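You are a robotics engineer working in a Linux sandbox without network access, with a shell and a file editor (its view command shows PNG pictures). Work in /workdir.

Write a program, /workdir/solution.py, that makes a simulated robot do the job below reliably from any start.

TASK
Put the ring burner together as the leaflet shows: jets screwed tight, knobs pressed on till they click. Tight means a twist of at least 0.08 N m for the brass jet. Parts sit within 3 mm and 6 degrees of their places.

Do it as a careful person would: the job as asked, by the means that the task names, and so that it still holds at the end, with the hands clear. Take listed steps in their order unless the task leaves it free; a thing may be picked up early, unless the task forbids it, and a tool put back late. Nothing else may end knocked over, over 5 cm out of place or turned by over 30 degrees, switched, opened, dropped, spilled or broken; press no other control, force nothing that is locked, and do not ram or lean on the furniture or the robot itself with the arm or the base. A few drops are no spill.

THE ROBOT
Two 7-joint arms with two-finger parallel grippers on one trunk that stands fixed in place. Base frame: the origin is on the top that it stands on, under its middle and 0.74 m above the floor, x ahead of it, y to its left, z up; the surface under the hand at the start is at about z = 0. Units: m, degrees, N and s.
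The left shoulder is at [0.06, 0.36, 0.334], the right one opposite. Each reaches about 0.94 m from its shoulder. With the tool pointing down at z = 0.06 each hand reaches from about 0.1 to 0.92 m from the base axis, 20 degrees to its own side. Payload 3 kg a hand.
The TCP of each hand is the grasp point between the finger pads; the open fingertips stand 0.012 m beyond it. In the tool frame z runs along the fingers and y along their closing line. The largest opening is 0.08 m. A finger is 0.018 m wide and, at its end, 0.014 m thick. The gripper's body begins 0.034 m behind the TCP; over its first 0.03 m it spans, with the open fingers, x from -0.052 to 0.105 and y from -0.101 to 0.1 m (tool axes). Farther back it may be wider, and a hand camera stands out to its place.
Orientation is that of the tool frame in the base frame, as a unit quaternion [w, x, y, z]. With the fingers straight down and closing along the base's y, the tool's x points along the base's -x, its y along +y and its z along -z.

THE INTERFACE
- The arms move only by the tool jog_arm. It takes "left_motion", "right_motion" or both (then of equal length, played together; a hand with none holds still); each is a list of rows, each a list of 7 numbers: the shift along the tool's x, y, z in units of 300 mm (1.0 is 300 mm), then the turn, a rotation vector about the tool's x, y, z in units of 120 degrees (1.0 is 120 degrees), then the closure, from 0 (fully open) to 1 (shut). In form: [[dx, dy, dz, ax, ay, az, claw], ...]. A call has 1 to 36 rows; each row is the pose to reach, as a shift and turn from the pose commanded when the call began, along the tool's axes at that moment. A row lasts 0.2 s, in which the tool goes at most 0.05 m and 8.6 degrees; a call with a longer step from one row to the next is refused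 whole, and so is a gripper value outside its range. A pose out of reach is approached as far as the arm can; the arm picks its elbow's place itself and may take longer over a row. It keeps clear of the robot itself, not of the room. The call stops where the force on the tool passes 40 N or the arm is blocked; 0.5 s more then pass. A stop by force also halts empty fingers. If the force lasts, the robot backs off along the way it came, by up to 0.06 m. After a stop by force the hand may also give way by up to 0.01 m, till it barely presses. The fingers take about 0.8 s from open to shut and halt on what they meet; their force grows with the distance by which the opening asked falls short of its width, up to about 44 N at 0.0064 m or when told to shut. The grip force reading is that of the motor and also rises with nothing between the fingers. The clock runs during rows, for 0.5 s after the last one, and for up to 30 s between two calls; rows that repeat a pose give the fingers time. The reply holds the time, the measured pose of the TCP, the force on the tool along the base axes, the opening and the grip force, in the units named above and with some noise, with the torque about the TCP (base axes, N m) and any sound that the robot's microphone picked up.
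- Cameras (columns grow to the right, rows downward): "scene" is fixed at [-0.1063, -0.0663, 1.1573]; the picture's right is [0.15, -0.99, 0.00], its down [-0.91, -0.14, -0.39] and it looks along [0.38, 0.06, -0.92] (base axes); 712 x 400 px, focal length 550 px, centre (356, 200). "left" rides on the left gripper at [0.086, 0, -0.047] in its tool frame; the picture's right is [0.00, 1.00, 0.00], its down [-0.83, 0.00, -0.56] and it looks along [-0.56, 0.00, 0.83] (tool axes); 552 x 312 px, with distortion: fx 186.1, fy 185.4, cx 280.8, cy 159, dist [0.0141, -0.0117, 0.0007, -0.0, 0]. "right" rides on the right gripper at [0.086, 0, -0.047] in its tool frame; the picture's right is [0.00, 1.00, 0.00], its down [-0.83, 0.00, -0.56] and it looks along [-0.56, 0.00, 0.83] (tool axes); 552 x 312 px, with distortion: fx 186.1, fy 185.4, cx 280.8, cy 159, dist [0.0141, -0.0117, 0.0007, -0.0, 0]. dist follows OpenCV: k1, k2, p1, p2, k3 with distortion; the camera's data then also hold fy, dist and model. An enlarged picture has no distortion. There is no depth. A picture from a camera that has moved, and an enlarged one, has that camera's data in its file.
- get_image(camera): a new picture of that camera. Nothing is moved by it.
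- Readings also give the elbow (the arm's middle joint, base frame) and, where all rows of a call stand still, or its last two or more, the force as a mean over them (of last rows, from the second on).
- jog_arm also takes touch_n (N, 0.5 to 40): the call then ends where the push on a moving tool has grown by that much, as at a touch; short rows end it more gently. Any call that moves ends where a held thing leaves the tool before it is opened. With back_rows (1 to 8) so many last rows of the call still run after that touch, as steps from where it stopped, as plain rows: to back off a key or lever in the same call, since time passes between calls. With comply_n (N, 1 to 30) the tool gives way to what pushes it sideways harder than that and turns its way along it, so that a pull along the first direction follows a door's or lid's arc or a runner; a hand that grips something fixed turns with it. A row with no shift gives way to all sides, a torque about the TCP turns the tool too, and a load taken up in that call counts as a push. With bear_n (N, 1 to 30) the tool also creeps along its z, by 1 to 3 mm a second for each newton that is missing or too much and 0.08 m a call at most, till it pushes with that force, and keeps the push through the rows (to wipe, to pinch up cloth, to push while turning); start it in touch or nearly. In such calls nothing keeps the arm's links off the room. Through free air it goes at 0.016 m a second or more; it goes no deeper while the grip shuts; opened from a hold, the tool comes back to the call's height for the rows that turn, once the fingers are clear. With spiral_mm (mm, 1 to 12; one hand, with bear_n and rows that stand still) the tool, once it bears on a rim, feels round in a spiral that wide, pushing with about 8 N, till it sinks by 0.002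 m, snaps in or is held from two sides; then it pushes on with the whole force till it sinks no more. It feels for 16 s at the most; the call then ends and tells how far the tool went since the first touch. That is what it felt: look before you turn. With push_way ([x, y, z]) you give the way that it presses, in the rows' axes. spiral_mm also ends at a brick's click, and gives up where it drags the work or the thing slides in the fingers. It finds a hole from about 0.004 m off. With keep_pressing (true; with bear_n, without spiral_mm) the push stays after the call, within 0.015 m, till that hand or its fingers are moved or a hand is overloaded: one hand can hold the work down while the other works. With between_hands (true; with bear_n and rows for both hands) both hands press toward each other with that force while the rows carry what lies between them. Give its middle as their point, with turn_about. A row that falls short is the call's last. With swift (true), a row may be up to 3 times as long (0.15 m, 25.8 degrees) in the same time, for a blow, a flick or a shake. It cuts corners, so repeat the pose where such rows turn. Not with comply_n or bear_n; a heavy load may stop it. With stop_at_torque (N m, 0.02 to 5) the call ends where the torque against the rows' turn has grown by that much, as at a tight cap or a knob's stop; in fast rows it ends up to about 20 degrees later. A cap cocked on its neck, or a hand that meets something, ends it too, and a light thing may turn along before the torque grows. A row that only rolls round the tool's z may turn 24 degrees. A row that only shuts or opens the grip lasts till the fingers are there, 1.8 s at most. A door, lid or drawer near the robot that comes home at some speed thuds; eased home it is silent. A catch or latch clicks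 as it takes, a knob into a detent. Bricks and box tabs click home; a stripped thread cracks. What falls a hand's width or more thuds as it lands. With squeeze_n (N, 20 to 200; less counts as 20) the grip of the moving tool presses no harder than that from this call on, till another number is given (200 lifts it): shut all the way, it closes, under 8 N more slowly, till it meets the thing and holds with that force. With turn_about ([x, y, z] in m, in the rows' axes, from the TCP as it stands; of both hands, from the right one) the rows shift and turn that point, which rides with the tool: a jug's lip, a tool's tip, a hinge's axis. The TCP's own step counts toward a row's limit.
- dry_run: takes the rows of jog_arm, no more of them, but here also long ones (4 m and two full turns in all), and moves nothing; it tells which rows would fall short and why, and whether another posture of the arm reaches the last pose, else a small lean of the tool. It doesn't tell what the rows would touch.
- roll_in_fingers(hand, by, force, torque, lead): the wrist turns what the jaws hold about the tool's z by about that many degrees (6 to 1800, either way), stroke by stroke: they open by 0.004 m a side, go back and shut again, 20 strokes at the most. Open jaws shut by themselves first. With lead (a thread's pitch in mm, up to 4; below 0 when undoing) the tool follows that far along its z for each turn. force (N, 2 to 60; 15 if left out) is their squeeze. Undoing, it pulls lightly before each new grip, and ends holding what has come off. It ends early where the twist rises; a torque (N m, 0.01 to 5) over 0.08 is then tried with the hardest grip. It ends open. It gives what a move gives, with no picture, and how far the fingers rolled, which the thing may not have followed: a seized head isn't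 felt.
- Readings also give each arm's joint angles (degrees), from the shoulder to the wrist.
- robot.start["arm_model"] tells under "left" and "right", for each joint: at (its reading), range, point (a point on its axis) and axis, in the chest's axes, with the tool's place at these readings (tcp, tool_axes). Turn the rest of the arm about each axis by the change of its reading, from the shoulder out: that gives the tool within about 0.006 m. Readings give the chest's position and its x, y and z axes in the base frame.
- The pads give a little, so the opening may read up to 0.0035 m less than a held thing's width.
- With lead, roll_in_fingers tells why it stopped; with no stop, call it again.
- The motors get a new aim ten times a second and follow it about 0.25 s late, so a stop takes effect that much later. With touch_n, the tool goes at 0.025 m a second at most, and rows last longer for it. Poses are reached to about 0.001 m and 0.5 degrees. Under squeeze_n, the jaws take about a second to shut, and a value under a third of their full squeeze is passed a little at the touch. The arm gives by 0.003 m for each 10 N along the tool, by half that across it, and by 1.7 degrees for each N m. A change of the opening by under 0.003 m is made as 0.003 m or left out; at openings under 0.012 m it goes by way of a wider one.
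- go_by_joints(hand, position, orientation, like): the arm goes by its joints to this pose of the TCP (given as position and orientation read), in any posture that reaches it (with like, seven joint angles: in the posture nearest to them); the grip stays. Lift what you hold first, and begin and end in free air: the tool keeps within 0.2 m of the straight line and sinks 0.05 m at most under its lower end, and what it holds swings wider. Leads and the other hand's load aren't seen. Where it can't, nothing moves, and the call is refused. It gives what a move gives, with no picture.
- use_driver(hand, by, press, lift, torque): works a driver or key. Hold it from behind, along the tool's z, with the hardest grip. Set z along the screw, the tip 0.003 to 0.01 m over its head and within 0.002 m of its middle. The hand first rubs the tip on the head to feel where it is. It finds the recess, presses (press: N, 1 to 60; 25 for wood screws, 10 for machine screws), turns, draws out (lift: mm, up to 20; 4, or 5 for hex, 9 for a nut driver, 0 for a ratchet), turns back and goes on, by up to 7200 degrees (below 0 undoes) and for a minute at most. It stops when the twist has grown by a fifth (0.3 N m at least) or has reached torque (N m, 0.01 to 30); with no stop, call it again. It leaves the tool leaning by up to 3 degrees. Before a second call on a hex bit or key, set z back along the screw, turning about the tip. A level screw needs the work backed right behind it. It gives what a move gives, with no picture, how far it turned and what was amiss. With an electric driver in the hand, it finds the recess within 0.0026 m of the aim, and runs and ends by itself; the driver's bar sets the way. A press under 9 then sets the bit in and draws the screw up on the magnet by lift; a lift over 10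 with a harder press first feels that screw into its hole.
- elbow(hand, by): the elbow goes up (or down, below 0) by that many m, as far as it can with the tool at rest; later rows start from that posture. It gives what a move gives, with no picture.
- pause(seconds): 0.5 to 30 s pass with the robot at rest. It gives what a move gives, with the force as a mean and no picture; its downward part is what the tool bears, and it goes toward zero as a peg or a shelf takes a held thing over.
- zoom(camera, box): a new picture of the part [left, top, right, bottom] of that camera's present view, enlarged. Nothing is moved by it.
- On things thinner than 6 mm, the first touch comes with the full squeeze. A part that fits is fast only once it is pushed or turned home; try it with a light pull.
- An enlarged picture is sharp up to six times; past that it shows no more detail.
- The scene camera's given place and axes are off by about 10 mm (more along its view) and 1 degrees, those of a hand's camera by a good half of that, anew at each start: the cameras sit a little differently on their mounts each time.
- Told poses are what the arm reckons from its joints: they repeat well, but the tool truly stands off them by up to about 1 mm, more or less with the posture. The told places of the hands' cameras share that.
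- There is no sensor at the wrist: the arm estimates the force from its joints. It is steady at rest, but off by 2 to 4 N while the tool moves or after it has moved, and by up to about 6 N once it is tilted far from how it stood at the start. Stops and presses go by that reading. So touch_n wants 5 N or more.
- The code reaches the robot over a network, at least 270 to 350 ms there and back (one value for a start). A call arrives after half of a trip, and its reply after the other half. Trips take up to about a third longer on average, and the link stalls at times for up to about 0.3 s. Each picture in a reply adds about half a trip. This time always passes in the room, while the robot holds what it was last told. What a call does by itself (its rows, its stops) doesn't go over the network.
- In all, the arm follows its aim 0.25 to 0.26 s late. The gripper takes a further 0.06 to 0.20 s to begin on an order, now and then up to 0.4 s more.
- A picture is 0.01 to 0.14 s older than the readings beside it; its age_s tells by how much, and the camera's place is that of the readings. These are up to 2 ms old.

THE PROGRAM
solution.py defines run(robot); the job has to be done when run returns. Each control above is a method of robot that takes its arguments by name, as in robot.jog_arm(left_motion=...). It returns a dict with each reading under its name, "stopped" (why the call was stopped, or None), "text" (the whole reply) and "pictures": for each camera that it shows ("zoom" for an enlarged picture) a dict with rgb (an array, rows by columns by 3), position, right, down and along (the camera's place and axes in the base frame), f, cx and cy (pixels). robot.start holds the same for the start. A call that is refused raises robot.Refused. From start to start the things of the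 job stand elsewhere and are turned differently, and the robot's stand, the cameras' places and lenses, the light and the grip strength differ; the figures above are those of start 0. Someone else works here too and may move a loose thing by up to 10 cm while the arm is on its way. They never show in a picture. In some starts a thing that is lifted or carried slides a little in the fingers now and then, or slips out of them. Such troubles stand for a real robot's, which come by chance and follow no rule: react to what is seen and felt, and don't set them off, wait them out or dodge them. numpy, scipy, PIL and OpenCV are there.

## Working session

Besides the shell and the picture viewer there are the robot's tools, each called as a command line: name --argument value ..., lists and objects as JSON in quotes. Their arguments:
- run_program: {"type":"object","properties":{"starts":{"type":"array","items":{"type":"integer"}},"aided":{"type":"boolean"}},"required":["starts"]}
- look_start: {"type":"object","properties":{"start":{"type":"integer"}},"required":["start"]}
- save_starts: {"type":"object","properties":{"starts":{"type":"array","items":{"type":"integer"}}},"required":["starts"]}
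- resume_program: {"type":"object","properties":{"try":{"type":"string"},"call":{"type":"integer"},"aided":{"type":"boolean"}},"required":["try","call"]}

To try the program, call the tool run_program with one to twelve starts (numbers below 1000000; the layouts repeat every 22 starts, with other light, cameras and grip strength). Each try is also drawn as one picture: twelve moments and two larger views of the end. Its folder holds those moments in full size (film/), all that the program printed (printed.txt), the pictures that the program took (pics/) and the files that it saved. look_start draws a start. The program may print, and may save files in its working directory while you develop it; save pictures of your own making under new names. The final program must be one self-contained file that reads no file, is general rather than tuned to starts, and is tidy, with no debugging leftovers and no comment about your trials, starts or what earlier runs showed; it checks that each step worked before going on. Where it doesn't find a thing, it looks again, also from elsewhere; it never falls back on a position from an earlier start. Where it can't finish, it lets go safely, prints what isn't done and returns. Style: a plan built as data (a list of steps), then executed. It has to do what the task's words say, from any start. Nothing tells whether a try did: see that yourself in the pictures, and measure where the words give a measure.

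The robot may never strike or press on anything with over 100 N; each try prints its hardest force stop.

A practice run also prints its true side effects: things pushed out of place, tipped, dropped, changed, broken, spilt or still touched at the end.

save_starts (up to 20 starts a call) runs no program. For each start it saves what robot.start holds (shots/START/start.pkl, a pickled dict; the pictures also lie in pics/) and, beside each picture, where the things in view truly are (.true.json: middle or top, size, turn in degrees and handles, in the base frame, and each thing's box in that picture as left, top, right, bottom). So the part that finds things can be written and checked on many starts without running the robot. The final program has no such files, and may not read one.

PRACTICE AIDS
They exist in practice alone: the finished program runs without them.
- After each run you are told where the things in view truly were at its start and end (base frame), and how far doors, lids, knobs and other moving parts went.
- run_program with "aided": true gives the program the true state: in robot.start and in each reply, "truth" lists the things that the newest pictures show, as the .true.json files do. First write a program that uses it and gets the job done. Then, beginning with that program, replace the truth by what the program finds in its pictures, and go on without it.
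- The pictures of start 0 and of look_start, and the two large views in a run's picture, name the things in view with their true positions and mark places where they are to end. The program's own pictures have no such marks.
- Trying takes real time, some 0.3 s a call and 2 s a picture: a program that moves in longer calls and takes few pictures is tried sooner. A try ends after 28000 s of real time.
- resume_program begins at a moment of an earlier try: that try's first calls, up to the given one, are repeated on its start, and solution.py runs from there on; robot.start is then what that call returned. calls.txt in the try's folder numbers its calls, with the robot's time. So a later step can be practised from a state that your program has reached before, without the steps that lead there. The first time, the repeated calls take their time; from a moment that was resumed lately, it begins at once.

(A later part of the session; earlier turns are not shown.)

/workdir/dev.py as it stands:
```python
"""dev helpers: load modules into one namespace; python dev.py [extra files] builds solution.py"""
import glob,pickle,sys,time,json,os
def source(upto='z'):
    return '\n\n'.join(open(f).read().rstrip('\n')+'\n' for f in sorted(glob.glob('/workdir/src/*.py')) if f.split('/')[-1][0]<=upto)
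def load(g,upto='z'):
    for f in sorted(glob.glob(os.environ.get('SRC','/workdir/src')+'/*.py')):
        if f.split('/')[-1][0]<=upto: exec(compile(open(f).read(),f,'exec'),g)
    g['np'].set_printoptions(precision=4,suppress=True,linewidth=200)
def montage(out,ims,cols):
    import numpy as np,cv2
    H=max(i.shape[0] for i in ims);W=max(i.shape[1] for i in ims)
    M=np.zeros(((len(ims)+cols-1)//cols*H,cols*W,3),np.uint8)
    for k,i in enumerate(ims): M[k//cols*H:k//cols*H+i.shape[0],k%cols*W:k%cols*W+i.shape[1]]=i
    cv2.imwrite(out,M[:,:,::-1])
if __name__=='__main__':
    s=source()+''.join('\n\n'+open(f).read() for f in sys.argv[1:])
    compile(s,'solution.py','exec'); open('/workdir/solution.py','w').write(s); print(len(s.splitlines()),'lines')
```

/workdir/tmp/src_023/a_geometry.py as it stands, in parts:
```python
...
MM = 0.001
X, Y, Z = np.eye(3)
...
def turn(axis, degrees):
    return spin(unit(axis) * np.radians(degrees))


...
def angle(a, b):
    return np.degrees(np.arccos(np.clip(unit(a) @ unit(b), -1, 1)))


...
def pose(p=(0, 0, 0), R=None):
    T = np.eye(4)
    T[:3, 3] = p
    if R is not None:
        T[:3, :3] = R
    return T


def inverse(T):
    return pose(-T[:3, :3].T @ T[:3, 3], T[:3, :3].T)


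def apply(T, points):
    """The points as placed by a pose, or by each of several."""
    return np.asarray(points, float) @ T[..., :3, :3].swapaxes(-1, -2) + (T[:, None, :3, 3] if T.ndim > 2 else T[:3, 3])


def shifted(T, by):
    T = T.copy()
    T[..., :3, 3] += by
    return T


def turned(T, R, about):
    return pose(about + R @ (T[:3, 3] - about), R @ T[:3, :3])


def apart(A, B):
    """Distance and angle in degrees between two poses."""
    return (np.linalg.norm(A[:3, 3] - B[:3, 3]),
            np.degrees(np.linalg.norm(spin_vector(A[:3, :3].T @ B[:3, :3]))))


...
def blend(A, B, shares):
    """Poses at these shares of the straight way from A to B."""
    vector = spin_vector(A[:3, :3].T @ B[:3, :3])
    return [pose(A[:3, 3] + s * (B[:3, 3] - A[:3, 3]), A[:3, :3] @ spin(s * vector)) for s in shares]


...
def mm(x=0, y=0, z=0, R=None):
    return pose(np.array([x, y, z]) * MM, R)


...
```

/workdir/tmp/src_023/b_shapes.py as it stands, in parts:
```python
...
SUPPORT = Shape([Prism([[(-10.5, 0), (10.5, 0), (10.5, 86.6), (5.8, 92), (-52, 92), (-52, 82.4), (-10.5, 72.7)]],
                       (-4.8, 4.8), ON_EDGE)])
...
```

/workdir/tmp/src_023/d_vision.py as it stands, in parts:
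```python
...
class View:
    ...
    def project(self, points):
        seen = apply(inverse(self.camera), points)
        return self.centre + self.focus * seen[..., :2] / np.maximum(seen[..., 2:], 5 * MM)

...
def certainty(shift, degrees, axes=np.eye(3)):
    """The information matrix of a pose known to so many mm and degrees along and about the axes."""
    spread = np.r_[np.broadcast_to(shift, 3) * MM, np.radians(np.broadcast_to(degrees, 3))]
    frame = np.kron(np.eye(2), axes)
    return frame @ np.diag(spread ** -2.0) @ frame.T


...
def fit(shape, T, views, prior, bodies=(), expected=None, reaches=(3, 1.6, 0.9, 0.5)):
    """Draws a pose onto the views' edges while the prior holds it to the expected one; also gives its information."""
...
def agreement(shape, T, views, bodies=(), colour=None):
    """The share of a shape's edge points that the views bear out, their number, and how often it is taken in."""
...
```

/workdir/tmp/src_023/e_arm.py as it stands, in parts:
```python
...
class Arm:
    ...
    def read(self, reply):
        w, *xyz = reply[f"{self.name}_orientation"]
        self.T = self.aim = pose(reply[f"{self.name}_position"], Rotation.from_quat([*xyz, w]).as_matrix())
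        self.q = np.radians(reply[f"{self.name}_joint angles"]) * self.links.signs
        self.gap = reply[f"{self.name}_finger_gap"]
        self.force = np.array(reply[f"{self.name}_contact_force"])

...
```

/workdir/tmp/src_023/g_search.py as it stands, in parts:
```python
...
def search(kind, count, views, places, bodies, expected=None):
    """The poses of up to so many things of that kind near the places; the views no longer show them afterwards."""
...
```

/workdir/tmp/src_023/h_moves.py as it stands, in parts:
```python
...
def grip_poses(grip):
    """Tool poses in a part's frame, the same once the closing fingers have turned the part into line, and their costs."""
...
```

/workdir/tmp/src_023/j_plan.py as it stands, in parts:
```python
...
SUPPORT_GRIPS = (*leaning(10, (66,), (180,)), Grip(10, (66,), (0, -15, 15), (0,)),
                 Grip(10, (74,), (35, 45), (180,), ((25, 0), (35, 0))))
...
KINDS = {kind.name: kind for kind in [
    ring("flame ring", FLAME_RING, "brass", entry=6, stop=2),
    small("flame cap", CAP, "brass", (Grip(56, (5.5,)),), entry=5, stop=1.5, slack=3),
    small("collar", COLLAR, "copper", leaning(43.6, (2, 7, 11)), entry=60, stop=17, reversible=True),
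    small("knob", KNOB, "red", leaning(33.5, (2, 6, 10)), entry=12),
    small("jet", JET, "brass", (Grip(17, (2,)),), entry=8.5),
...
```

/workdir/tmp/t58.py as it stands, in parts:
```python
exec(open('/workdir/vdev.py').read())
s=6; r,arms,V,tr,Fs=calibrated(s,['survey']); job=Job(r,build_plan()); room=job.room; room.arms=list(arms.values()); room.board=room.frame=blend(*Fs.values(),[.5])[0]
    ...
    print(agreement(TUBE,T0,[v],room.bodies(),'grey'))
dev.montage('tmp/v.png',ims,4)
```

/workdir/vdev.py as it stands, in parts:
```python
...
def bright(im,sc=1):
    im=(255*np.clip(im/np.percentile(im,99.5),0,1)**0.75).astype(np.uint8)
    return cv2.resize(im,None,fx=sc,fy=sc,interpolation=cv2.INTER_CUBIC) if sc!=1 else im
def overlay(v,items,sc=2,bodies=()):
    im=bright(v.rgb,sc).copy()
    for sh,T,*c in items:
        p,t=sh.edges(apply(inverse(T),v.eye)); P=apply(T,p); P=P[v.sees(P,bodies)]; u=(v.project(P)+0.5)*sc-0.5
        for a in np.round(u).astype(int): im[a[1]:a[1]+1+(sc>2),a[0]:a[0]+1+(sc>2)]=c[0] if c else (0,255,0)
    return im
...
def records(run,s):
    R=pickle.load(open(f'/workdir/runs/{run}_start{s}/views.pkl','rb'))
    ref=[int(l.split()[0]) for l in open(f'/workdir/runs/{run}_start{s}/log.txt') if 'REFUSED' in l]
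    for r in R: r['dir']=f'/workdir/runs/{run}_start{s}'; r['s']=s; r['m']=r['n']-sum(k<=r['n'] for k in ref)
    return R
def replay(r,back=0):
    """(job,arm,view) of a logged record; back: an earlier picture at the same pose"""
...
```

```bash
cd /workdir && W=150 ./sec 023 80 "pan support 4" 20; W=150 ./sec 023 72 "pan support 4" 32; for s in 66 67 71 72 74 75 77 79 80 85 86 87; do echo "== $s"; awk '/> fit_part pan support/{on=1} /fit_part right knob/{on=0} on' runs/023_start$s/log.txt | grep -E "= held|fit_part|!" | awk '{$2=""; print}' | cut -c1-100 | grep -v "^$" | head -24; done 2>/dev/null | grep -E "==|held" | awk '/==/{printf "\n%s ",$2; next} {printf "[%s %s %s a%s t%s] ",$4,$5,$6,$7$8,$NF}' | tr -d '()' | cut -c1-330
```

```text
609 1386.9 > fit_part pan support 4
609 1386.9 = plan none
609 1386.9 = plan right cost 10.6 final (290.2 -499.5 90.0) tilt -15 gap 20 q [1, -19, -31, 167, -24, 46, -189]
610 1389.7 . jog_ r 1 (462.9 -319.8 185.6) t15 F [1, 1, 0] g20.0 
611 1391.9 . go_b r (304.4 -499.5 184.4) t15 F [1, 2, -1] g20.0 q1,-28,-30,166,-25,56,-188 off1 
612 1393.5 . jog_ r 4 (304.9 -499.4 142.9) t15 F [0, 0, 3] g20.0 
613 1393.5 = spot (288.4 -499.5 10.0) t0.1 err (-2.3 0.5 0.0) true tilt 0
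613 1393.5 > grasp
614 1395.1 . jog_ r 1 (304.7 -499.6 143.1) t15 F [0, 1, 2] g20.0 
616 1398.5 . jog_ r 11 {'touch_n': 10} (289.4 -499.2 89.7) t15 F [2, 2, 3] g20.0 
617 1399.7 . jog_ r 1 (289.5 -499.2 89.8) t15 F [2, 1, 3] g9.9 
618 1401.7 . jog_ r 6 (289.9 -499.1 125.5) t15 F [1, 1, -2] g9.9 
619 1404.0 . jog_ r 7 (289.5 -499.1 249.4) t15 F [0, 2, -3] g9.9 
619 1404.0 > bring pan support 4
620 1407.2 . go_b r (460.0 -154.8 249.8) t15 F [0, 0, -1] g9.9 q12,-3,17,132,-4,65,-194 off3 
621 1410.0 . jog_ r 6 (460.4 -154.4 174.4) t15 F [0, 1, -2] g9.9 
622 1410.0 = held (28.4 -0.5 80.8) [-20.5 -0.1 -53.5] err (0.8 1.3 2.7) true tilt 0
623 1410.0 = held (28.5 -0.4 80.7) [-20.4 -0.2 -53.5] err (0.8 1.5 2.8) true tilt 0
625 1410.0 = frame share 0.43/370
625 1410.0 = seat off (-1.9 0.2 -0.8)
830 1821.0 > fit_part pan support 4
830 1821.0 = plan none
830 1821.0 = plan right cost 12.2 final (292.7 -444.0 89.9) tilt -30 gap 20 q [-12, -8, -2, 159, -8, 58, -188]
831 1828.9 . go_b l (536.8 149.8 295.3) t4 F [-2, 0, 2] g17.0 q33,-4,-9,130,-2,50,-122 off0 
832 1832.9 . go_b l (251.5 839.0 292.5) t3 F [-1, 2, 3] g17.0 q11,-14,-77,128,-14,56,-2 off2 
833 1835.2 . jog_ r 1 (252.1 -838.8 292.5) t2 F [0, 0, 0] g20.2 
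834 1840.7 . go_b r (319.7 -444.0 184.7) t30 F [0, 0, 2] g20.2 q-9,-16,-4,158,-9,67,-188 off2 
835 1842.4 . jog_ r 4 (319.9 -444.3 137.5) t30 F [0, 0, 2] g20.2 
836 1842.4 = spot (290.9 -445.0 9.5) t0.4 err (0.8 -0.8 -0.6) true tilt 0
836 1842.4 > grasp
837 1843.9 . jog_ r 1 (320.1 -445.5 137.7) t30 F [0, 1, 2] g20.2 
839 1847.3 . jog_ r 11 {'touch_n': 10} (293.1 -445.3 90.8) t30 F [1, 2, 1] g20.2 
840 1848.5 . jog_ r 1 (293.2 -444.9 90.9) t30 F [1, 4, 1] g10.0 
841 1850.5 . jog_ r 6 (293.1 -445.1 125.4) t30 F [0, 0, -3] g9.7 
842 1852.8 . jog_ r 7 (293.2 -445.5 251.6) t30 F [-1, 0, -3] g9.7 
842 1852.8 > bring pan support 4
843 1855.9 . go_b r (461.2 46.9 251.4) t30 F [1, 1, 1] g9.7 q42,28,3,90,-1,93,-179 off3 
844 1857.9 . jog_ r 6 (461.0 46.0 175.9) t30 F [1, 0, 1] g9.7 
845 1857.9 = held (49.2 0.1 72.7) [-34.7 0.2 -45.6] err (2.8 1.7 5.4) true tilt 1
846 1857.9 = held (49.2 -0.1 73.0) [-34.5 0.2 -45.7] err (2.7 1.8 5.2) true tilt 1
848 1857.9 = frame share 0.32/380
848 1857.9 = seat off (-0.2 -0.9 -0.3)
849 1862.2 . jog_ r 3 (461.9 46.9 181.6) t37 F [0, 0, 0] g9.7 
851 1864.2 . jog_ r 4 (462.5 47.9 165.7) t37 F [0, 1, 12] g9.7 
852 1865.2 . jog_ r 1 (462.8 48.1 165.6) t37 F [-1, 1, 15] g9.7 
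853 1866.2 . jog_ r 1 (462.6 48.2 165.6) t37 F [0, 3, 18] g9.7 
853 1866.2 > lower pan support 4
854 1871.0 . jog_ r 20 {'bear_n': 10, 'push_way': [0.59, -0.0, 0.8]} (462.0 47.4 165.7) t36 F [1, 3, 7] g9.7 
855 1875.8 . jog_ r 20 {'bear_n': 10, 'push_way': [0.59, -0.0, 0.81]} (461.9 47.3 165.8) t36 F [1, 3, 9] g9.7 
856 1892.9 . jog_ r 6 {'bear_n': 10, 'push_way': [0.59, -0.0, 0.81], 'spiral_mm': 3} (461.1 45.2 165.5) t36 F [3, 4, 9] g9.7 the right tool went since
857 1909.9 . jog_ r 6 {'bear_n': 10, 'push_way': [0.58, -0.01, 0.81], 'spiral_mm': 5} (457.0 41.3 165.4) t36 F [3, -1, 9] g9.8 the right tool went sin
857 1909.9 ! the pan support 4 stays 33 mm over its seat

66 [-1.2 -0.8 77.7 a[0.9 t0] [1.2 -0.8 77.4 a[-1. t0] [-1.8 0.6 77.6 a[0.7 t0] [37.8 0.5 71.8 a[-28.-0.3 t0] 
67 [-19.2 0.3 77.9 a[14.1 t0] [19.2 -0.6 78.0 a[-15.-0.3 t0] [37.9 0.9 72.0 a[-28.2-0.2 t1] [34.1 0.1 73.7 a[-25.1-0.1 t0] 
71 [0.3 0.8 78.1 a[-0.5 t0] [17.5 -0.7 77.7 a[-14.80.2 t0] [17.9 1.1 77.4 a[-14.4-0.3 t0] [36.6 1.0 71.8 a[-27.8-0.5 t0] 
72 [-1.7 0.2 78.1 a[1.5 t0] [-1.5 -0.5 77.5 a[0.8 t1] [-2.0 0.8 77.9 a[0.7 t0] [49.2 0.1 72.7 a[-34.70.2 t1] [49.2 -0.1 73.0 a[-34.50.2 t1] [57.2 0.9 74.2 a[-37.2-0.2 t1] [57.1 2.1 74.4 a[-37.-0.9 t2] [56.9 1.9 74.5 a[-36.8-0.9 t1] [36.6 0.9 71.7 a[-28.1-0.3 t0] 
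74 [-0.0 -0.2 77.9 a[-0.7 t0] [18.7 -1.2 77.9 a[-14.60.5 t0] [18.0 0.5 77.4 a[-14.8-0. t0] [-35.5 1.5 73.9 a[27.5 t9] [-56.8 1.6 54.0 a[43. t19] [-65.0 1.9 48.6 a[45.7 t2] [-64.1 1.5 48.4 a[45.8 t6] [-70.3 -0.1 38.4 a[52.1 t63] [-70.6 -0.1 37.3 a[52.2 t1] [8.5 0.1 79.1 a[2.3 t1] [9.1 0.1 78.9 a[1.9 t1] 
75 [-2.2 0.9 78.2 a[1.3 t0] [0.2 -0.4 78.6 a[0.4 t0] [0.4 0.2 77.7 a[-0.7 t0] [37.6 1.1 71.6 a[-28.-0.3 t0] 
77 [-19.1 0.6 77.8 a[14.9 t1] [19.7 -0.6 77.7 a[-14.50.2 t0] [19.3 0.4 77.8 a[-14.7-0.2 t0] [19.3 -0.4 77.4 a[-14.7-0.3 t0] 
79 [-2.2 0.7 77.7 a[1.5 t1] [19.3 -0.5 77.7 a[-14.80.2 t0] [18.7 0.8 77.5 a[-14.30. t1] [37.8 0.4 72.3 a[-28.40.1 t0] 
80 [-17.9 0.9 78.4 a[14.6 t0] [20.1 -1.1 77.4 a[-15.0.4 t0] [19.7 1.2 77.8 a[-15.-0.2 t1] [28.4 -0.5 80.8 a[-20.5-0.1 t0] [28.5 -0.4 80.7 a[-20.4-0.2 t0] [26.2 -0.2 80.4 a[-18.9-0.1 t8] [20.4 -0.9 87.1 a[-15.0.1 t4] [20.4 -0.9 87.5 a[-14.60.1 t0] [-0.5 -0.0 79.1 a[1. t0] 
85 [-2.0 -0.2 78.1 a[1.3 t0] [0.7 -0.2 78.4 a[0.5 t0] [-1.9 0.1 78.0 a[0.9 t0] [-1.4 -0.3 77.6 a[0.7 t0] 
86 [0.3 0.7 77.7 a[-0.8 t0] [0.9 0.2 77.6 a[-0.7 t0] [-0.1 -0.1 77.6 a[-0.4 t0] [36.0 0.2 72.1 a[-27.9-0.4 t0] 
87 [-1.5 -0.3 77.7 a[0.2 t1] [-18.7 0.4 78.2 a[14.2 t0] [37.0 -0.2 72.0 a[-28.10.2 t0] 
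```

```bash
cd /workdir && export OMP_NUM_THREADS=1 OPENBLAS_NUM_THREADS=1 && cat > tmp/t59.py <<'E'
exec(open('/workdir/vdev.py').read())
ims=[]
for s,n,exp in (80,622,-15),(72,845,-30),(74,607,30):
    r=[x for x in records('023',s) if x['n']==n and x['tag']=='held'][0]; job,arm,v=replay(r)
    H=inverse(mm(0,0,66+6*np.cos(np.radians(exp))+9*abs(np.sin(np.radians(exp))),turn(Z,180 if exp<0 else 0)@turn(Y,180+abs(exp)))@mm(z=-6))
    print(s,H[:3,3]*1000,np.degrees(H[:3,2]),r['held'][1][:3,3]*1000,np.degrees(r['held'][1][:3,2]),H[:3,0],r['held'][1][:3,0])
    ims+=[bright(v.rgb),overlay(v,[(SUPPORT,r['pose'],(255,0,0)),(SUPPORT,arm.T@H,(0,255,0))],1)]
dev.montage('tmp/v.png',ims,2)
E
python tmp/t59.py
```

```text
80 [-19.1849   0.      77.5992] [ 14.8292   0.     -55.3435] [28.437  -0.506  80.7725] [-20.4729  -0.114  -53.5131] [ 0.9659 -0.      0.2588] [ 0.9338 -0.0205 -0.3572]
72 [-37.8481  -0.      71.5548] [ 28.6479   0.     -49.6196] [49.1984  0.0974 72.6702] [-34.6663   0.2195 -45.618 ] [ 0.866 -0.     0.5  ] [ 0.7962  0.0046 -0.605 ]
74 [-37.8481   0.      71.5548] [ 28.6479   0.     -49.6196] [-35.5494   1.4775  73.8628] [ 27.5457  -1.5026 -50.2173] [-0.866  0.    -0.5  ] [ 0.8767 -0.0067  0.4811]
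```

View /workdir/tmp/v.png

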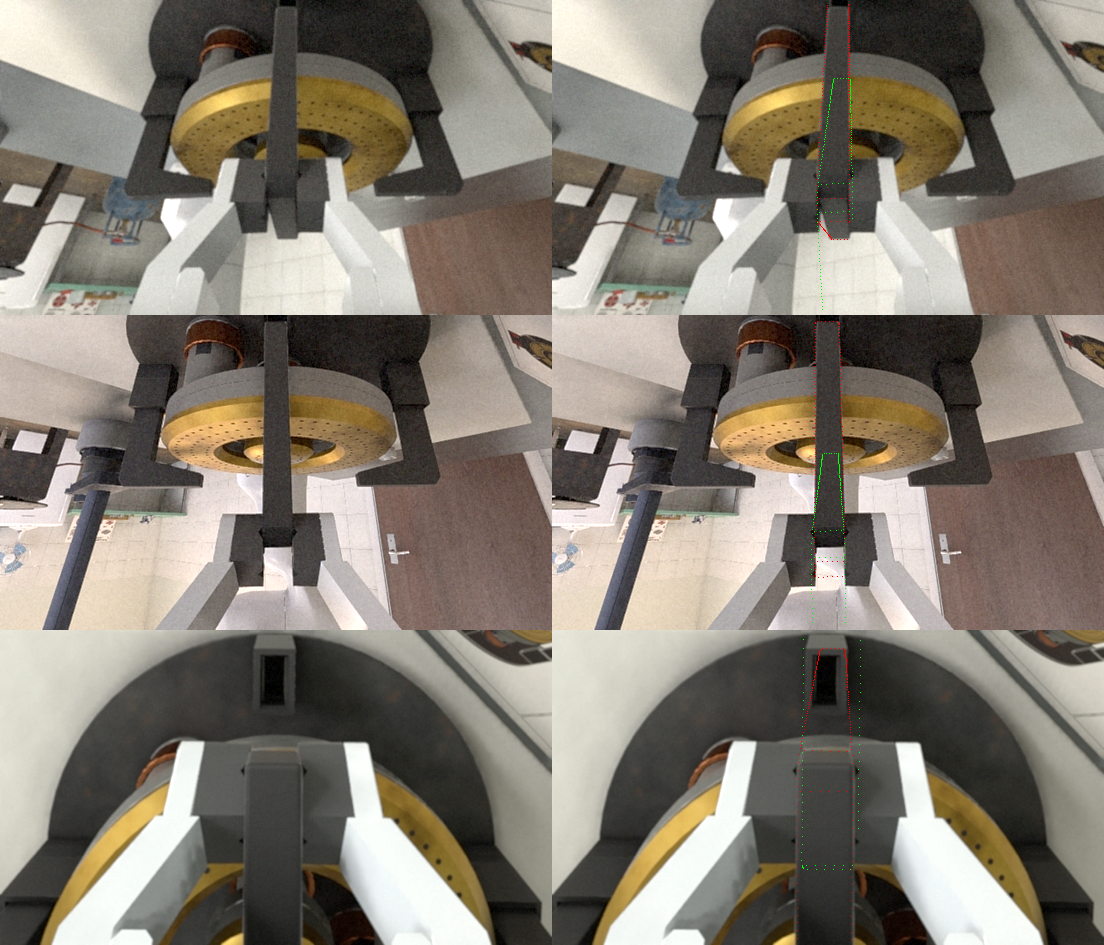

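```bash
cd /workdir && export OMP_NUM_THREADS=1 OPENBLAS_NUM_THREADS=1 && cat > tmp/t60.py <<'E'
exec(open('/workdir/vdev.py').read())
NAMES={'mixing tube':'tube','copper air collar':'collar','burner ring':'burner ring','centre burner cup':'cup','brass flame ring':'flame ring','brass flame cap':'flame cap','pan support':'pan support','brass jet':'jet','red valve knob':'knob'}
n=Counter()
for d in sorted(glob.glob('runs/0[12]*_start*/views.pkl')):
    run,s=re.match(r'runs/(\d+)_start(\d+)',d).groups()
    if run<'018': continue
    slips=open(d[:-9]+'log.txt').read().count('slipped out')
    for r in records(run,int(s)):
        if r['tag']!='held': continue
        kind=KINDS[r['kind']]; H=r['held'][1]; n[kind.name]+=1
        tt=[x for x in r['truth'] if NAMES.get(x['name'])==kind.name]; m=apply(r['pose'],kind.shape.middle); b=min(tt,key=lambda x:np.linalg.norm(m-x['centre']),default=None)
        if b is None or np.linalg.norm(m-b['centre'])>0.04: continue
        e=(m-b['centre'])/MM; a=angle(r['pose'][:3,2],Z); da=min(abs(a-b['tilt']),abs(180-a-b['tilt']) if kind.reversible else 999)
        if np.linalg.norm(e)>4.2 or da>4.5: print(run,s,r['n'],'slips',slips,kind.name,(H[:3,3]/MM).round(),'lean',np.degrees(np.arctan2(H[0,2],-H[2,2])).round(),'err',e.round(1),'tilt',round(a),b['tilt'])
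print(n)
E
python tmp/t60.py | cut -c1-140
```

```text
018 23 485 slips 3 flame ring [ 1. 67. 20.] lean 1.0 err [-1.2 -0.6  4.7] tilt 2 5
020 55 327 slips 2 tube [24. -2. 39.] lean -37.0 err [-1.7  0.6  0.7] tilt 7 2
020 58 615 slips 0 pan support [24.  0. 82.] lean -15.0 err [ 2.8  2.6 -6.8] tilt 0 0
020 64 638 slips 0 pan support [ 9. -0. 78.] lean -5.0 err [-2.7  2.7 -2.6] tilt 5 0
022 47 272 slips 1 jet [13. -2. -3.] lean -109.0 err [9.1 1.6 4.6] tilt 110 89
022 47 275 slips 1 jet [13. -1. -3.] lean -110.0 err [-7.7  6.1  5.3] tilt 109 89
023 66 449 slips 0 collar [-1. -0. 19.] lean -0.0 err [-0.1  3.6 -2.8] tilt 0 1
023 72 845 slips 4 pan support [49.  0. 73.] lean -37.0 err [2.8 1.7 5.4] tilt 7 1
023 72 846 slips 4 pan support [49. -0. 73.] lean -37.0 err [2.7 1.8 5.2] tilt 7 1
023 74 87 slips 0 jet [-11.   0.  12.] lean 71.0 err [1.5 4.3 0.7] tilt 89 90
023 74 607 slips 0 pan support [-36.   1.  74.] lean 29.0 err [ 5.8  5.8 -5.4] tilt 3 9
023 74 618 slips 0 pan support [-65.   2.  49.] lean 53.0 err [-3.3 -4.4  1. ] tilt 5 2
023 74 624 slips 0 pan support [-64.   1.  48.] lean 53.0 err [-1.3  5.   1.1] tilt 1 6
023 80 622 slips 0 pan support [28. -1. 81.] lean -21.0 err [0.8 1.3 2.7] tilt 6 0
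023 80 623 slips 0 pan support [28. -0. 81.] lean -21.0 err [0.8 1.5 2.8] tilt 6 0
023 80 636 slips 0 pan support [26. -0. 80.] lean -19.0 err [1.6 2.4 2.6] tilt 2 8
Counter({'jet': 572, 'knob': 364, 'pan support': 242, 'tube': 224, 'collar': 203, 'cup': 58, 'burner ring': 58, 'flame ring': 58, 'flame cap
```

```bash
cd /workdir && export OMP_NUM_THREADS=1 OPENBLAS_NUM_THREADS=1 && cat > tmp/t61.py <<'E'
exec(open('/workdir/vdev.py').read())
NOM=np.linalg.inv(np.concatenate([list(grip_poses(g))[0] for g in SUPPORT_GRIPS[:4]]))
shape=SUPPORT; out=[]
for d in sorted(glob.glob('runs/02[23]_start*/views.pkl'))[int(sys.argv[1])::2]+['runs/020_start64/views.pkl']*(sys.argv[1]=='0'):
    run,s=re.match(r'runs/(\d+)_start(\d+)',d).groups(); R=records(run,int(s))
    for p,r in zip(R,R[1:]):
        if r['tag']!='held' or r['kind']!='pan support' or p['tag']!='spot' or p['pose'][2,2]<0.99 or p['pose'][2,3]>0.015: continue
        H=min(NOM,key=lambda N:apart(N,r['held'][1])[1])
        if apart(H,r['held'][1])[1]>8: continue
        job,arm,v=replay(r); views=[v]; expected=arm.T@H; axes=arm.T[:3,:3]
        T=fit(shape, expected, views, certainty((0.6, 0.6, 0.5), 1, axes), reaches=(2, 1.2, 0.7, 0.4))[0]; a0=agreement(shape,T,views)[0]; opts=[]
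        for slid, swung in itertools.product((0, 6), (0, -15, 15,-28,28)):
            start = shifted(turned(expected, turn(axes[:, 1], swung), arm.T[:3, 3]), -slid * MM * Z)
            U = fit(shape, start, views, certainty((3, 0.6, 3), (2, 6, 1), axes), reaches=(5, 3, 2, 1.2, 0.7, 0.4))[0]
            a=agreement(shape,U,views); opts.append((a[0],a[1],apart(U,expected)[0]/MM,apart(U,expected)[1]))
        far=max([o for o in opts if o[3]>3 or o[2]>3.5],default=(0,0,0,0))
        print(run,s,r['n'],'lean %d x%+d'%(np.degrees(np.arctan2(H[0,2],-H[2,2])).round(),np.sign(H[0,0])),f'{a0:.2f}/{agreement(shape,T,views)[1]:.0f} far {far[0]:.2f}/{far[1]:.0f} {far[2]:.0f}mm {far[3]:.0f}deg ratio {far[0]/a0:.2f}',flush=True)
E
(timeout 570 python tmp/t61.py 0 > tmp/o1 2>&1 & timeout 570 python tmp/t61.py 1 > tmp/o2 2>&1; wait; cat tmp/o1 tmp/o2 | wc -l; cat tmp/o1 tmp/o2 | awk '{print $NF,$0}' | sort -rn | cut -d' ' -f2- | head -30;  cat tmp/o1 tmp/o2 | awk '{print $7,$0}' | sort -n | cut -d' ' -f2- | head -8)
```

```text
101
023 74 670 lean 0 x+1 0.29/60 far 0.65/57 9mm 3deg ratio 2.29
023 74 607 lean 30 x+1 0.35/44 far 0.48/31 35mm 23deg ratio 1.36
020 64 638 lean 0 x+1 0.49/61 far 0.62/87 1mm 4deg ratio 1.27
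023 80 622 lean -15 x+1 0.44/86 far 0.55/85 10mm 6deg ratio 1.25
023 79 542 lean 0 x+1 0.60/50 far 0.75/47 9mm 3deg ratio 1.24
023 72 845 lean -30 x+1 0.54/62 far 0.66/65 11mm 7deg ratio 1.22
022 36 580 lean -15 x+1 0.55/63 far 0.67/54 10mm 7deg ratio 1.21
022 36 549 lean 15 x+1 0.47/47 far 0.57/50 5mm 2deg ratio 1.21
023 67 581 lean -30 x+1 0.59/67 far 0.69/66 4mm 4deg ratio 1.18
022 55 634 lean -15 x+1 0.51/70 far 0.61/89 4mm 1deg ratio 1.18
023 87 670 lean -30 x+1 0.59/67 far 0.68/66 6mm 5deg ratio 1.15
023 71 609 lean -15 x+1 0.53/94 far 0.60/84 9mm 3deg ratio 1.14
022 44 741 lean -30 x+1 0.60/64 far 0.67/65 4mm 1deg ratio 1.13
023 74 522 lean 0 x+1 0.62/61 far 0.68/60 4mm 1deg ratio 1.11
020 64 693 lean -30 x+1 0.60/67 far 0.66/66 4mm 4deg ratio 1.10
023 75 642 lean -30 x+1 0.66/63 far 0.72/62 4mm 3deg ratio 1.09
023 66 664 lean -30 x+1 0.68/66 far 0.74/65 3mm 4deg ratio 1.09
022 50 564 lean 0 x+1 0.54/57 far 0.59/53 7mm 3deg ratio 1.09
022 58 567 lean -15 x+1 0.57/87 far 0.61/83 8mm 3deg ratio 1.08
022 43 590 lean 0 x+1 0.50/94 far 0.54/62 6mm 7deg ratio 1.08
022 47 627 lean 0 x+1 0.61/65 far 0.65/64 4mm 2deg ratio 1.07
022 30 637 lean -15 x+1 0.60/82 far 0.64/83 9mm 7deg ratio 1.07
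023 79 620 lean -30 x+1 0.66/66 far 0.70/63 3mm 3deg ratio 1.06
023 75 565 lean 0 x+1 0.59/59 far 0.62/60 4mm 3deg ratio 1.06
022 58 619 lean -15 x+1 0.56/87 far 0.59/84 7mm 6deg ratio 1.06
022 50 589 lean 0 x+1 0.51/58 far 0.54/54 8mm 7deg ratio 1.06
022 33 590 lean -15 x+1 0.58/69 far 0.62/64 8mm 3deg ratio 1.06
023 85 575 lean 0 x+1 0.57/58 far 0.60/57 3mm 4deg ratio 1.05
023 79 595 lean -15 x+1 0.56/68 far 0.58/88 1mm 3deg ratio 1.05
022 47 705 lean -30 x+1 0.60/66 far 0.63/65 2mm 4deg ratio 1.05
023 74 670 lean 0 x+1 0.29/60 far 0.65/57 9mm 3deg ratio 2.29
023 74 607 lean 30 x+1 0.35/44 far 0.48/31 35mm 23deg ratio 1.36
023 80 591 lean -15 x+1 0.43/95 far 0.40/63 15mm 11deg ratio 0.93
023 80 622 lean -15 x+1 0.44/86 far 0.55/85 10mm 6deg ratio 1.25
023 80 531 lean 15 x+1 0.46/79 far 0.46/85 11mm 7deg ratio 1.00
023 80 565 lean -15 x+1 0.46/91 far 0.40/61 14mm 6deg ratio 0.87
022 36 549 lean 15 x+1 0.47/47 far 0.57/50 5mm 2deg ratio 1.21
022 41 576 lean 0 x+1 0.48/55 far 0.00/0 0mm 0deg ratio 0.00
```

```bash
cd /workdir && export OMP_NUM_THREADS=1 OPENBLAS_NUM_THREADS=1 && cat > tmp/t59.py <<'E'
exec(open('/workdir/vdev.py').read())
NOM=np.linalg.inv(np.concatenate([list(grip_poses(g))[0] for g in SUPPORT_GRIPS[:4]]))
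ims=[]
for run,s,n in ('023',80,622),('023',72,845),('020',64,638),('022',36,580):
    r=[x for x in records(run,s) if x['n']==n and x['tag']=='held'][0]; job,arm,v=replay(r)
    H=min(NOM,key=lambda N:apart(N,r['held'][1])[1]); c=int(v.project(apply(r['pose'],SUPPORT.middle))[0])
    v.rgb=(255*(v.rgb/255.)**0.6).astype(np.uint8)
    a=bright(v.rgb,3); b=overlay(v,[(SUPPORT,r['pose'],(255,0,0)),(SUPPORT,arm.T@H,(0,255,0))],3)
    ims+=[i[:,3*c-90:3*c+90] for i in (a,b)]
    print([x for x in r['truth'] if x['name']=='pan support' and np.linalg.norm(x['centre']-apply(r['pose'],SUPPORT.middle))<.03],apply(arm.T@H,SUPPORT.middle))
dev.montage('tmp/v.png',ims,8)
E
python tmp/t59.py
```

```text
[{'name': 'pan support', 'centre': [0.446, -0.169, 0.13], 'size': [0.063, 0.01, 0.092], 'yaw': 45.0, 'tilt': 0, 'foot_top_z': [0.084, 0.176]}] [ 0.4445 -0.1702  0.1406]
[{'name': 'pan support', 'centre': [0.444, 0.03, 0.126], 'size': [0.063, 0.01, 0.092], 'yaw': 45.0, 'tilt': 1, 'foot_top_z': [0.08, 0.173]}] [0.4441 0.0293 0.141 ]
[{'name': 'pan support', 'centre': [0.314, 0.03, 0.141], 'size': [0.063, 0.01, 0.092], 'yaw': 135.0, 'tilt': 0, 'foot_top_z': [0.095, 0.187]}] [0.3148 0.0291 0.1402]
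[{'name': 'pan support', 'centre': [0.316, -0.17, 0.141], 'size': [0.063, 0.01, 0.092], 'yaw': 135.0, 'tilt': 0, 'foot_top_z': [0.095, 0.187]}] [ 0.3156 -0.1698  0.1403]
```

View /workdir/tmp/v.png

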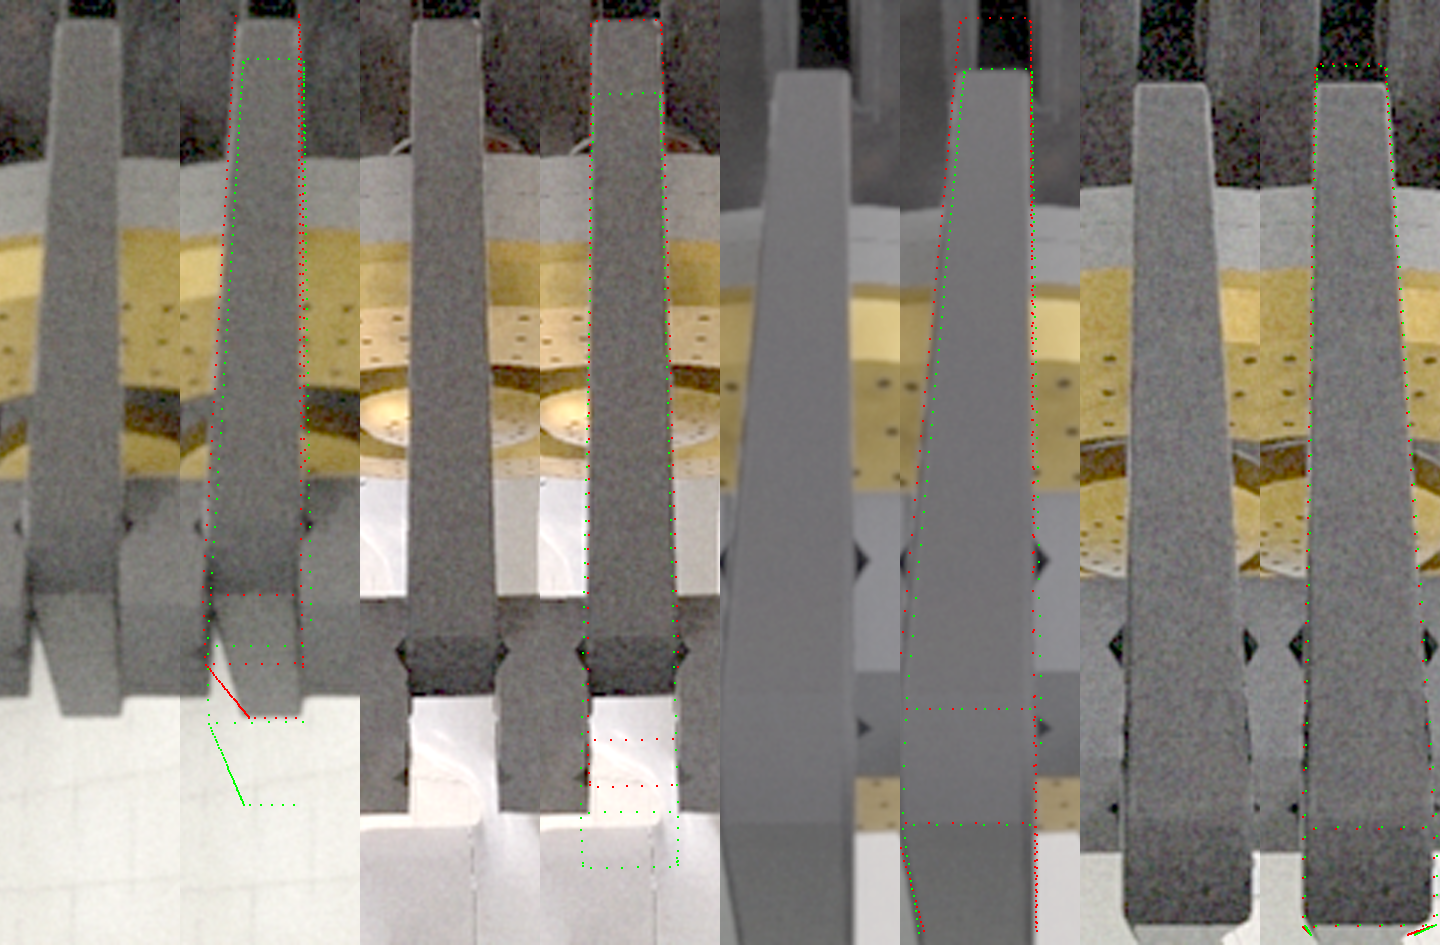

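```bash
cd /workdir && export OMP_NUM_THREADS=1 OPENBLAS_NUM_THREADS=1 && cat > tmp/t62.py <<'E'
exec(open('/workdir/vdev.py').read())
NAMES={'mixing tube':'tube','copper air collar':'collar','burner ring':'burner ring','centre burner cup':'cup','brass flame ring':'flame ring','brass flame cap':'flame cap','pan support':'pan support','brass jet':'jet','red valve knob':'knob'}
cases=[]
for d in sorted(glob.glob('runs/0[12]*_start*/views.pkl')):
    run,s=re.match(r'runs/(\d+)_start(\d+)',d).groups()
    if run<'019': continue
    L=open(d[:-9]+'log.txt').read().split('\n'); slips=sum('slipped out' in l for l in L)
    grasps={}
    for i,l in enumerate(L):
        if '> grasp' in l:
            j=next((k for k in range(i,min(i+8,len(L))) if 'touch_n' in L[k]),None)
            if j: grasps[int(l.split()[0])]=np.array(re.search(r'\(([-\d. ]+)\) t',L[j+1] if ') t' in L[j+1] else L[j])[1].split(),float)*MM
    R=records(run,int(s)); nominal=None
    for r in R:
        kind=KINDS[r['kind']]
        if r['tag']=='spot': nominal=inverse(pose(grasps[r['n']],r['T'][:3,:3]))@r['pose'] if r['n'] in grasps and r['pose'] is not None else None; first=True
        if r['tag']!='held' or nominal is None: continue
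        m0=apply(nominal,kind.shape.middle); m=apply(r['held'][1],kind.shape.middle)
        tt=[x for x in r['truth'] if NAMES.get(x['name'])==kind.name]; b=min(tt,key=lambda x:np.linalg.norm(apply(r['T'],m)-x['centre']),default=None)
        mt=apply(inverse(r['T']),b['centre']) if b and np.linalg.norm(apply(r['T'],m)-b['centre'])<0.04 else None
        est=(m-m0)*(1,0,1)/MM; tru=None if mt is None else (mt-m0)*(1,0,1)/MM
        big=max(np.linalg.norm(est),0 if tru is None else np.linalg.norm(tru))
        cases.append(dict(run=run,s=int(s),n=r['n'],first=first,nominal=nominal,true=mt,tilt=b and b['tilt'],big=big,kind=kind.name))
        if big>4.5 and first: print(run,s,r['n'],'slips',slips,kind.name,'est',est[::2].round(),'true',None if tru is None else tru[::2].round(),'down',(-Z@r['T'][:3,:3]).round(2)[::2],'tilt nom/est/true',round(angle((r['T']@nominal)[:3,2],Z)),round(angle(r['pose'][:3,2],Z)),b and b['tilt'])
        first=False
pickle.dump(cases,open('tmp/heldcases.pkl','wb')); print(len(cases))
E
python tmp/t62.py | cut -c1-150
```

```text
019 34 484 slips 0 flame ring est [0. 5.] true [-1.  5.] down [0. 1.] tilt nom/est/true 0 3 3
019 35 140 slips 0 jet est [-5.  2.] true [-7.  2.] down [0.23 0.97] tilt nom/est/true 87 89 90
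019 38 538 slips 0 burner ring est [-1.  6.] true [-0.  6.] down [0. 1.] tilt nom/est/true 1 1 1
019 39 619 slips 4 burner ring est [0. 5.] true [1. 5.] down [-0.  1.] tilt nom/est/true 0 1 1
019 42 243 slips 0 jet est [ 7. -0.] true None down [-0.  1.] tilt nom/est/true 95 89 0
020 46 297 slips 3 jet est [-9.  9.] true None down [-0.  1.] tilt nom/est/true 90 89 0
020 47 728 slips 6 flame ring est [-1.  9.] true [-1. 11.] down [-0.  1.] tilt nom/est/true 5 2 4
020 55 412 slips 2 collar est [-1. 14.] true [ 2. 13.] down [-0.  1.] tilt nom/est/true 0 0 1
020 58 475 slips 0 flame ring est [0. 4.] true [-0.  7.] down [-0.  1.] tilt nom/est/true 0 3 4
020 58 615 slips 0 pan support est [4. 5.] true [-1. -1.] down [0.26 0.97] tilt nom/est/true 1 0 0
020 64 638 slips 0 pan support est [5. 1.] true [ 1. -1.] down [0. 1.] tilt nom/est/true 1 5 0
022 30 472 slips 0 burner ring est [-5. -0.] true [-4. -1.] down [-0.  1.] tilt nom/est/true 0 1 0
022 30 502 slips 0 flame ring est [0. 5.] true [-1.  5.] down [0. 1.] tilt nom/est/true 0 4 4
022 45 753 slips 0 knob est [ 6. -6.] true None down [0.59 0.8 ] tilt nom/est/true 11 25 None
022 47 272 slips 1 jet est [ 8. -5.] true [-1. -1.] down [-0.  1.] tilt nom/est/true 90 110 89
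023 72 370 slips 4 tube est [12.  0.] true [12.  0.] down [-0.07  1.  ] tilt nom/est/true 95 95 94
023 72 845 slips 4 pan support est [8. 6.] true [ 8. 12.] down [0.5  0.87] tilt nom/est/true 0 7 1
023 74 607 slips 0 pan support est [1. 2.] true [-3. -6.] down [-0.51  0.86] tilt nom/est/true 0 3 9
023 74 670 slips 0 pan support est [10.  0.] true [10.  1.] down [-0.  1.] tilt nom/est/true 1 2 1
023 80 622 slips 0 pan support est [5. 7.] true [ 4. 10.] down [0.26 0.97] tilt nom/est/true 0 6 0
1357
```

```bash
cd /workdir && export OMP_NUM_THREADS=1 OPENBLAS_NUM_THREADS=1 && cat > tmp/t63.py <<'E'
# caches, for many held pictures, the fitted options under several hypotheses
exec(open('/workdir/vdev.py').read())
cases=[c for c in pickle.load(open('tmp/heldcases.pkl','rb')) if c['first'] and c['true'] is not None and c['run']>='020']
rng=np.random.default_rng(0); sel=[c for c in cases if c['big']>4.5]
for k in KINDS:
    L=[c for c in cases if c['kind']==k and c['big']<=4.5]; sel+=[L[i] for i in rng.permutation(len(L))[:50 if k=='pan support' else 9]]
RC={}; out=[]
for c in sel[int(sys.argv[1])::2]:
    key=c['run'],c['s']; RC.setdefault(key,None); R=RC[key]=RC[key] or records(*key)
    r=[x for x in R if x['n']==c['n'] and x['tag']=='held'][0]; job,arm,v=replay(r); shape=KINDS[c['kind']].shape; views=[v]; axes=arm.T[:3,:3]
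    good=r['held'][1] if np.linalg.norm(apply(r['held'][1],shape.middle)-c['true'])<2.8*MM else None
    nom=c['nominal'].copy(); nom[1,3]-=apply(nom,shape.middle)[1]-apply(r['held'][1],shape.middle)[1]
    if c['big']<=4.5 and good is not None: nom=blend(good,nom,[.3])[0]
    trials={'real':arm.T@nom}
    if good is not None and c['big']<=4.5: trials['slid']=shifted(arm.T@nom,rng.uniform(7,16)*MM*Z); trials['swung']=turned(arm.T@nom,turn(axes[:,1],rng.choice([-1,1])*rng.uniform(6,20)),arm.T[:3,3])
    for name,expected in trials.items():
        opts=[]
        def add(tag,start,prior,reaches):
            T=fit(shape,start,views,prior,reaches=reaches)[0]; a=agreement(shape,T,views)
            ref=arm.T@good if good is not None else None
            e=np.linalg.norm(apply(T,shape.middle)-apply(arm.T,c['true']))/MM if ref is None else max(np.linalg.norm(apply(T,p)-apply(ref,p)) for p in (np.zeros(3),shape.middle*(0,0,2)))/MM
            opts.append((tag,a[0],a[1],e,abs(angle(T[:3,2],Z)-c['tilt'])))
        add(('same',0,0),expected,certainty((0.6,0.6,0.5),1,axes),(2,1.2,0.7,0.4))
        for slid in 4,8,12,16,20: add(('slid',slid,0),shifted(expected,-slid*MM*Z),certainty((0.6,0.6,2),1),(3,2,1.2,0.7,0.4))
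        for slid,swung in itertools.product((0,6),(0,-15,15)):
            add(('free',slid,swung),shifted(turned(expected,turn(axes[:,1],swung),arm.T[:3,3]),-slid*MM*Z),certainty((3,0.6,3),(2,6,1),axes),(5,3,2,1.2,0.7,0.4))
        for swung in (-28,-20,-12,-6,6,12,20,28):
            add(('swung',0,swung),turned(expected,turn(axes[:,1],swung),arm.T[:3,3]),certainty((1,0.6,1),(1,3,1),axes),(3,2,1.2,0.7,0.4))
        out.append(dict(c,trial=name,opts=opts))
    pickle.dump(out,open(f'tmp/heldopts{sys.argv[1]}.pkl','wb'))
print(len(out))
E
time (timeout 570 python tmp/t63.py 0 > tmp/o1 2>&1 & timeout 570 python tmp/t63.py 1 > tmp/o2 2>&1; wait; cat tmp/o1 tmp/o2)
cat > tmp/t64.py <<'E'
import pickle,numpy as np
from collections import Counter
C=pickle.load(open('tmp/heldopts0.pkl','rb'))+pickle.load(open('tmp/heldopts1.pkl','rb')); print(Counter((c['kind']=='pan support',c['trial']) for c in C))
def ev(B,show=False,power=0):
    bad=Counter()
    for c in C:
        o=max(c['opts'],key=lambda o:max(B.get(o[0][0],0)*o[1]*(o[2]/c['opts'][0][2].clip(1) if power else 1)**power,0.15*(o[0][0]=='same')))
        if o[3]>3.5:
            bad[('S' if c['kind']=='pan support' else 'o')+c['trial']]+=1
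            if show: print(c['run'],c['s'],c['n'],c['kind'],c['trial'],o[0],np.round(o[1:],2),'best',min(((round(p[3],1),p[0],round(p[1],2)) for p in c['opts'])))
    return dict(sorted(bad.items()))
for B in [dict(same=1.15,free=1),dict(same=1.15,slid=1.05,free=1),dict(same=1.25,slid=1.15,free=1),dict(same=1.3,slid=1.15,free=1),dict(same=1.25,slid=1.15,swung=1.05,free=1),dict(same=1.3,slid=1.2,swung=1.1,free=1),dict(same=1.25,slid=1.12,swung=1.12,free=1),dict(same=1.15,slid=1.05,swung=1)]:
    for p in 0,0.3: print(B,p,ev(B,power=p))
E
python tmp/t64.py
```

```text
174
175
Counter({(False, 'real'): 71, (False, 'slid'): 61, (False, 'swung'): 61, (True, 'real'): 56, (True, 'slid'): 50, (True, 'swung'): 50})
{'same': 1.15, 'free': 1} 0 {'Sreal': 4, 'Sslid': 36, 'Sswung': 12, 'oreal': 3, 'oslid': 24, 'oswung': 2}
{'same': 1.15, 'free': 1} 0.3 {'Sreal': 4, 'Sslid': 33, 'Sswung': 12, 'oreal': 3, 'oslid': 24, 'oswung': 2}
{'same': 1.15, 'slid': 1.05, 'free': 1} 0 {'Sreal': 3, 'Sslid': 23, 'Sswung': 12, 'oreal': 3, 'oslid': 1, 'oswung': 2}
{'same': 1.15, 'slid': 1.05, 'free': 1} 0.3 {'Sreal': 4, 'Sslid': 15, 'Sswung': 13, 'oreal': 3, 'oslid': 1, 'oswung': 2}
{'same': 1.25, 'slid': 1.15, 'free': 1} 0 {'Sreal': 1, 'Sslid': 21, 'Sswung': 19, 'oreal': 3, 'oslid': 1, 'oswung': 2}
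{'same': 1.25, 'slid': 1.15, 'free': 1} 0.3 {'Sreal': 2, 'Sslid': 14, 'Sswung': 19, 'oreal': 3, 'oslid': 1, 'oswung': 2}
{'same': 1.3, 'slid': 1.15, 'free': 1} 0 {'Sreal': 1, 'Sslid': 24, 'Sswung': 22, 'oreal': 3, 'oslid': 1, 'oswung': 2}
{'same': 1.3, 'slid': 1.15, 'free': 1} 0.3 {'Sreal': 1, 'Sslid': 19, 'Sswung': 21, 'oreal': 3, 'oslid': 1, 'oswung': 2}
{'same': 1.25, 'slid': 1.15, 'swung': 1.05, 'free': 1} 0 {'Sreal': 1, 'Sslid': 21, 'Sswung': 11, 'oreal': 3, 'oslid': 1}
{'same': 1.25, 'slid': 1.15, 'swung': 1.05, 'free': 1} 0.3 {'Sreal': 2, 'Sslid': 14, 'Sswung': 12, 'oreal': 3, 'oslid': 1}
{'same': 1.3, 'slid': 1.2, 'swung': 1.1, 'free': 1} 0 {'Sreal': 1, 'Sslid': 20, 'Sswung': 12, 'oreal': 3}
{'same': 1.3, 'slid': 1.2, 'swung': 1.1, 'free': 1} 0.3 {'Sreal': 2, 'Sslid': 13, 'Sswung': 13, 'oreal': 3}
{'same': 1.25, 'slid': 1.12, 'swung': 1.12, 'free': 1} 0 {'Sreal': 3, 'Sslid': 22, 'Sswung': 10, 'oreal': 3, 'oslid': 1}
{'same': 1.25, 'slid': 1.12, 'swung': 1.12, 'free': 1} 0.3 {'Sreal': 4, 'Sslid': 17, 'Sswung': 9, 'oreal': 3, 'oslid': 1}
{'same': 1.15, 'slid': 1.05, 'swung': 1} 0 {'Sreal': 2, 'Sslid': 22, 'Sswung': 11, 'oreal': 3}
{'same': 1.15, 'slid': 1.05, 'swung': 1} 0.3 {'Sreal': 3, 'Sslid': 14, 'Sswung': 11, 'oreal': 3}
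real	5m55.258s
user	11m29.842s
sys	0m1.241s
```

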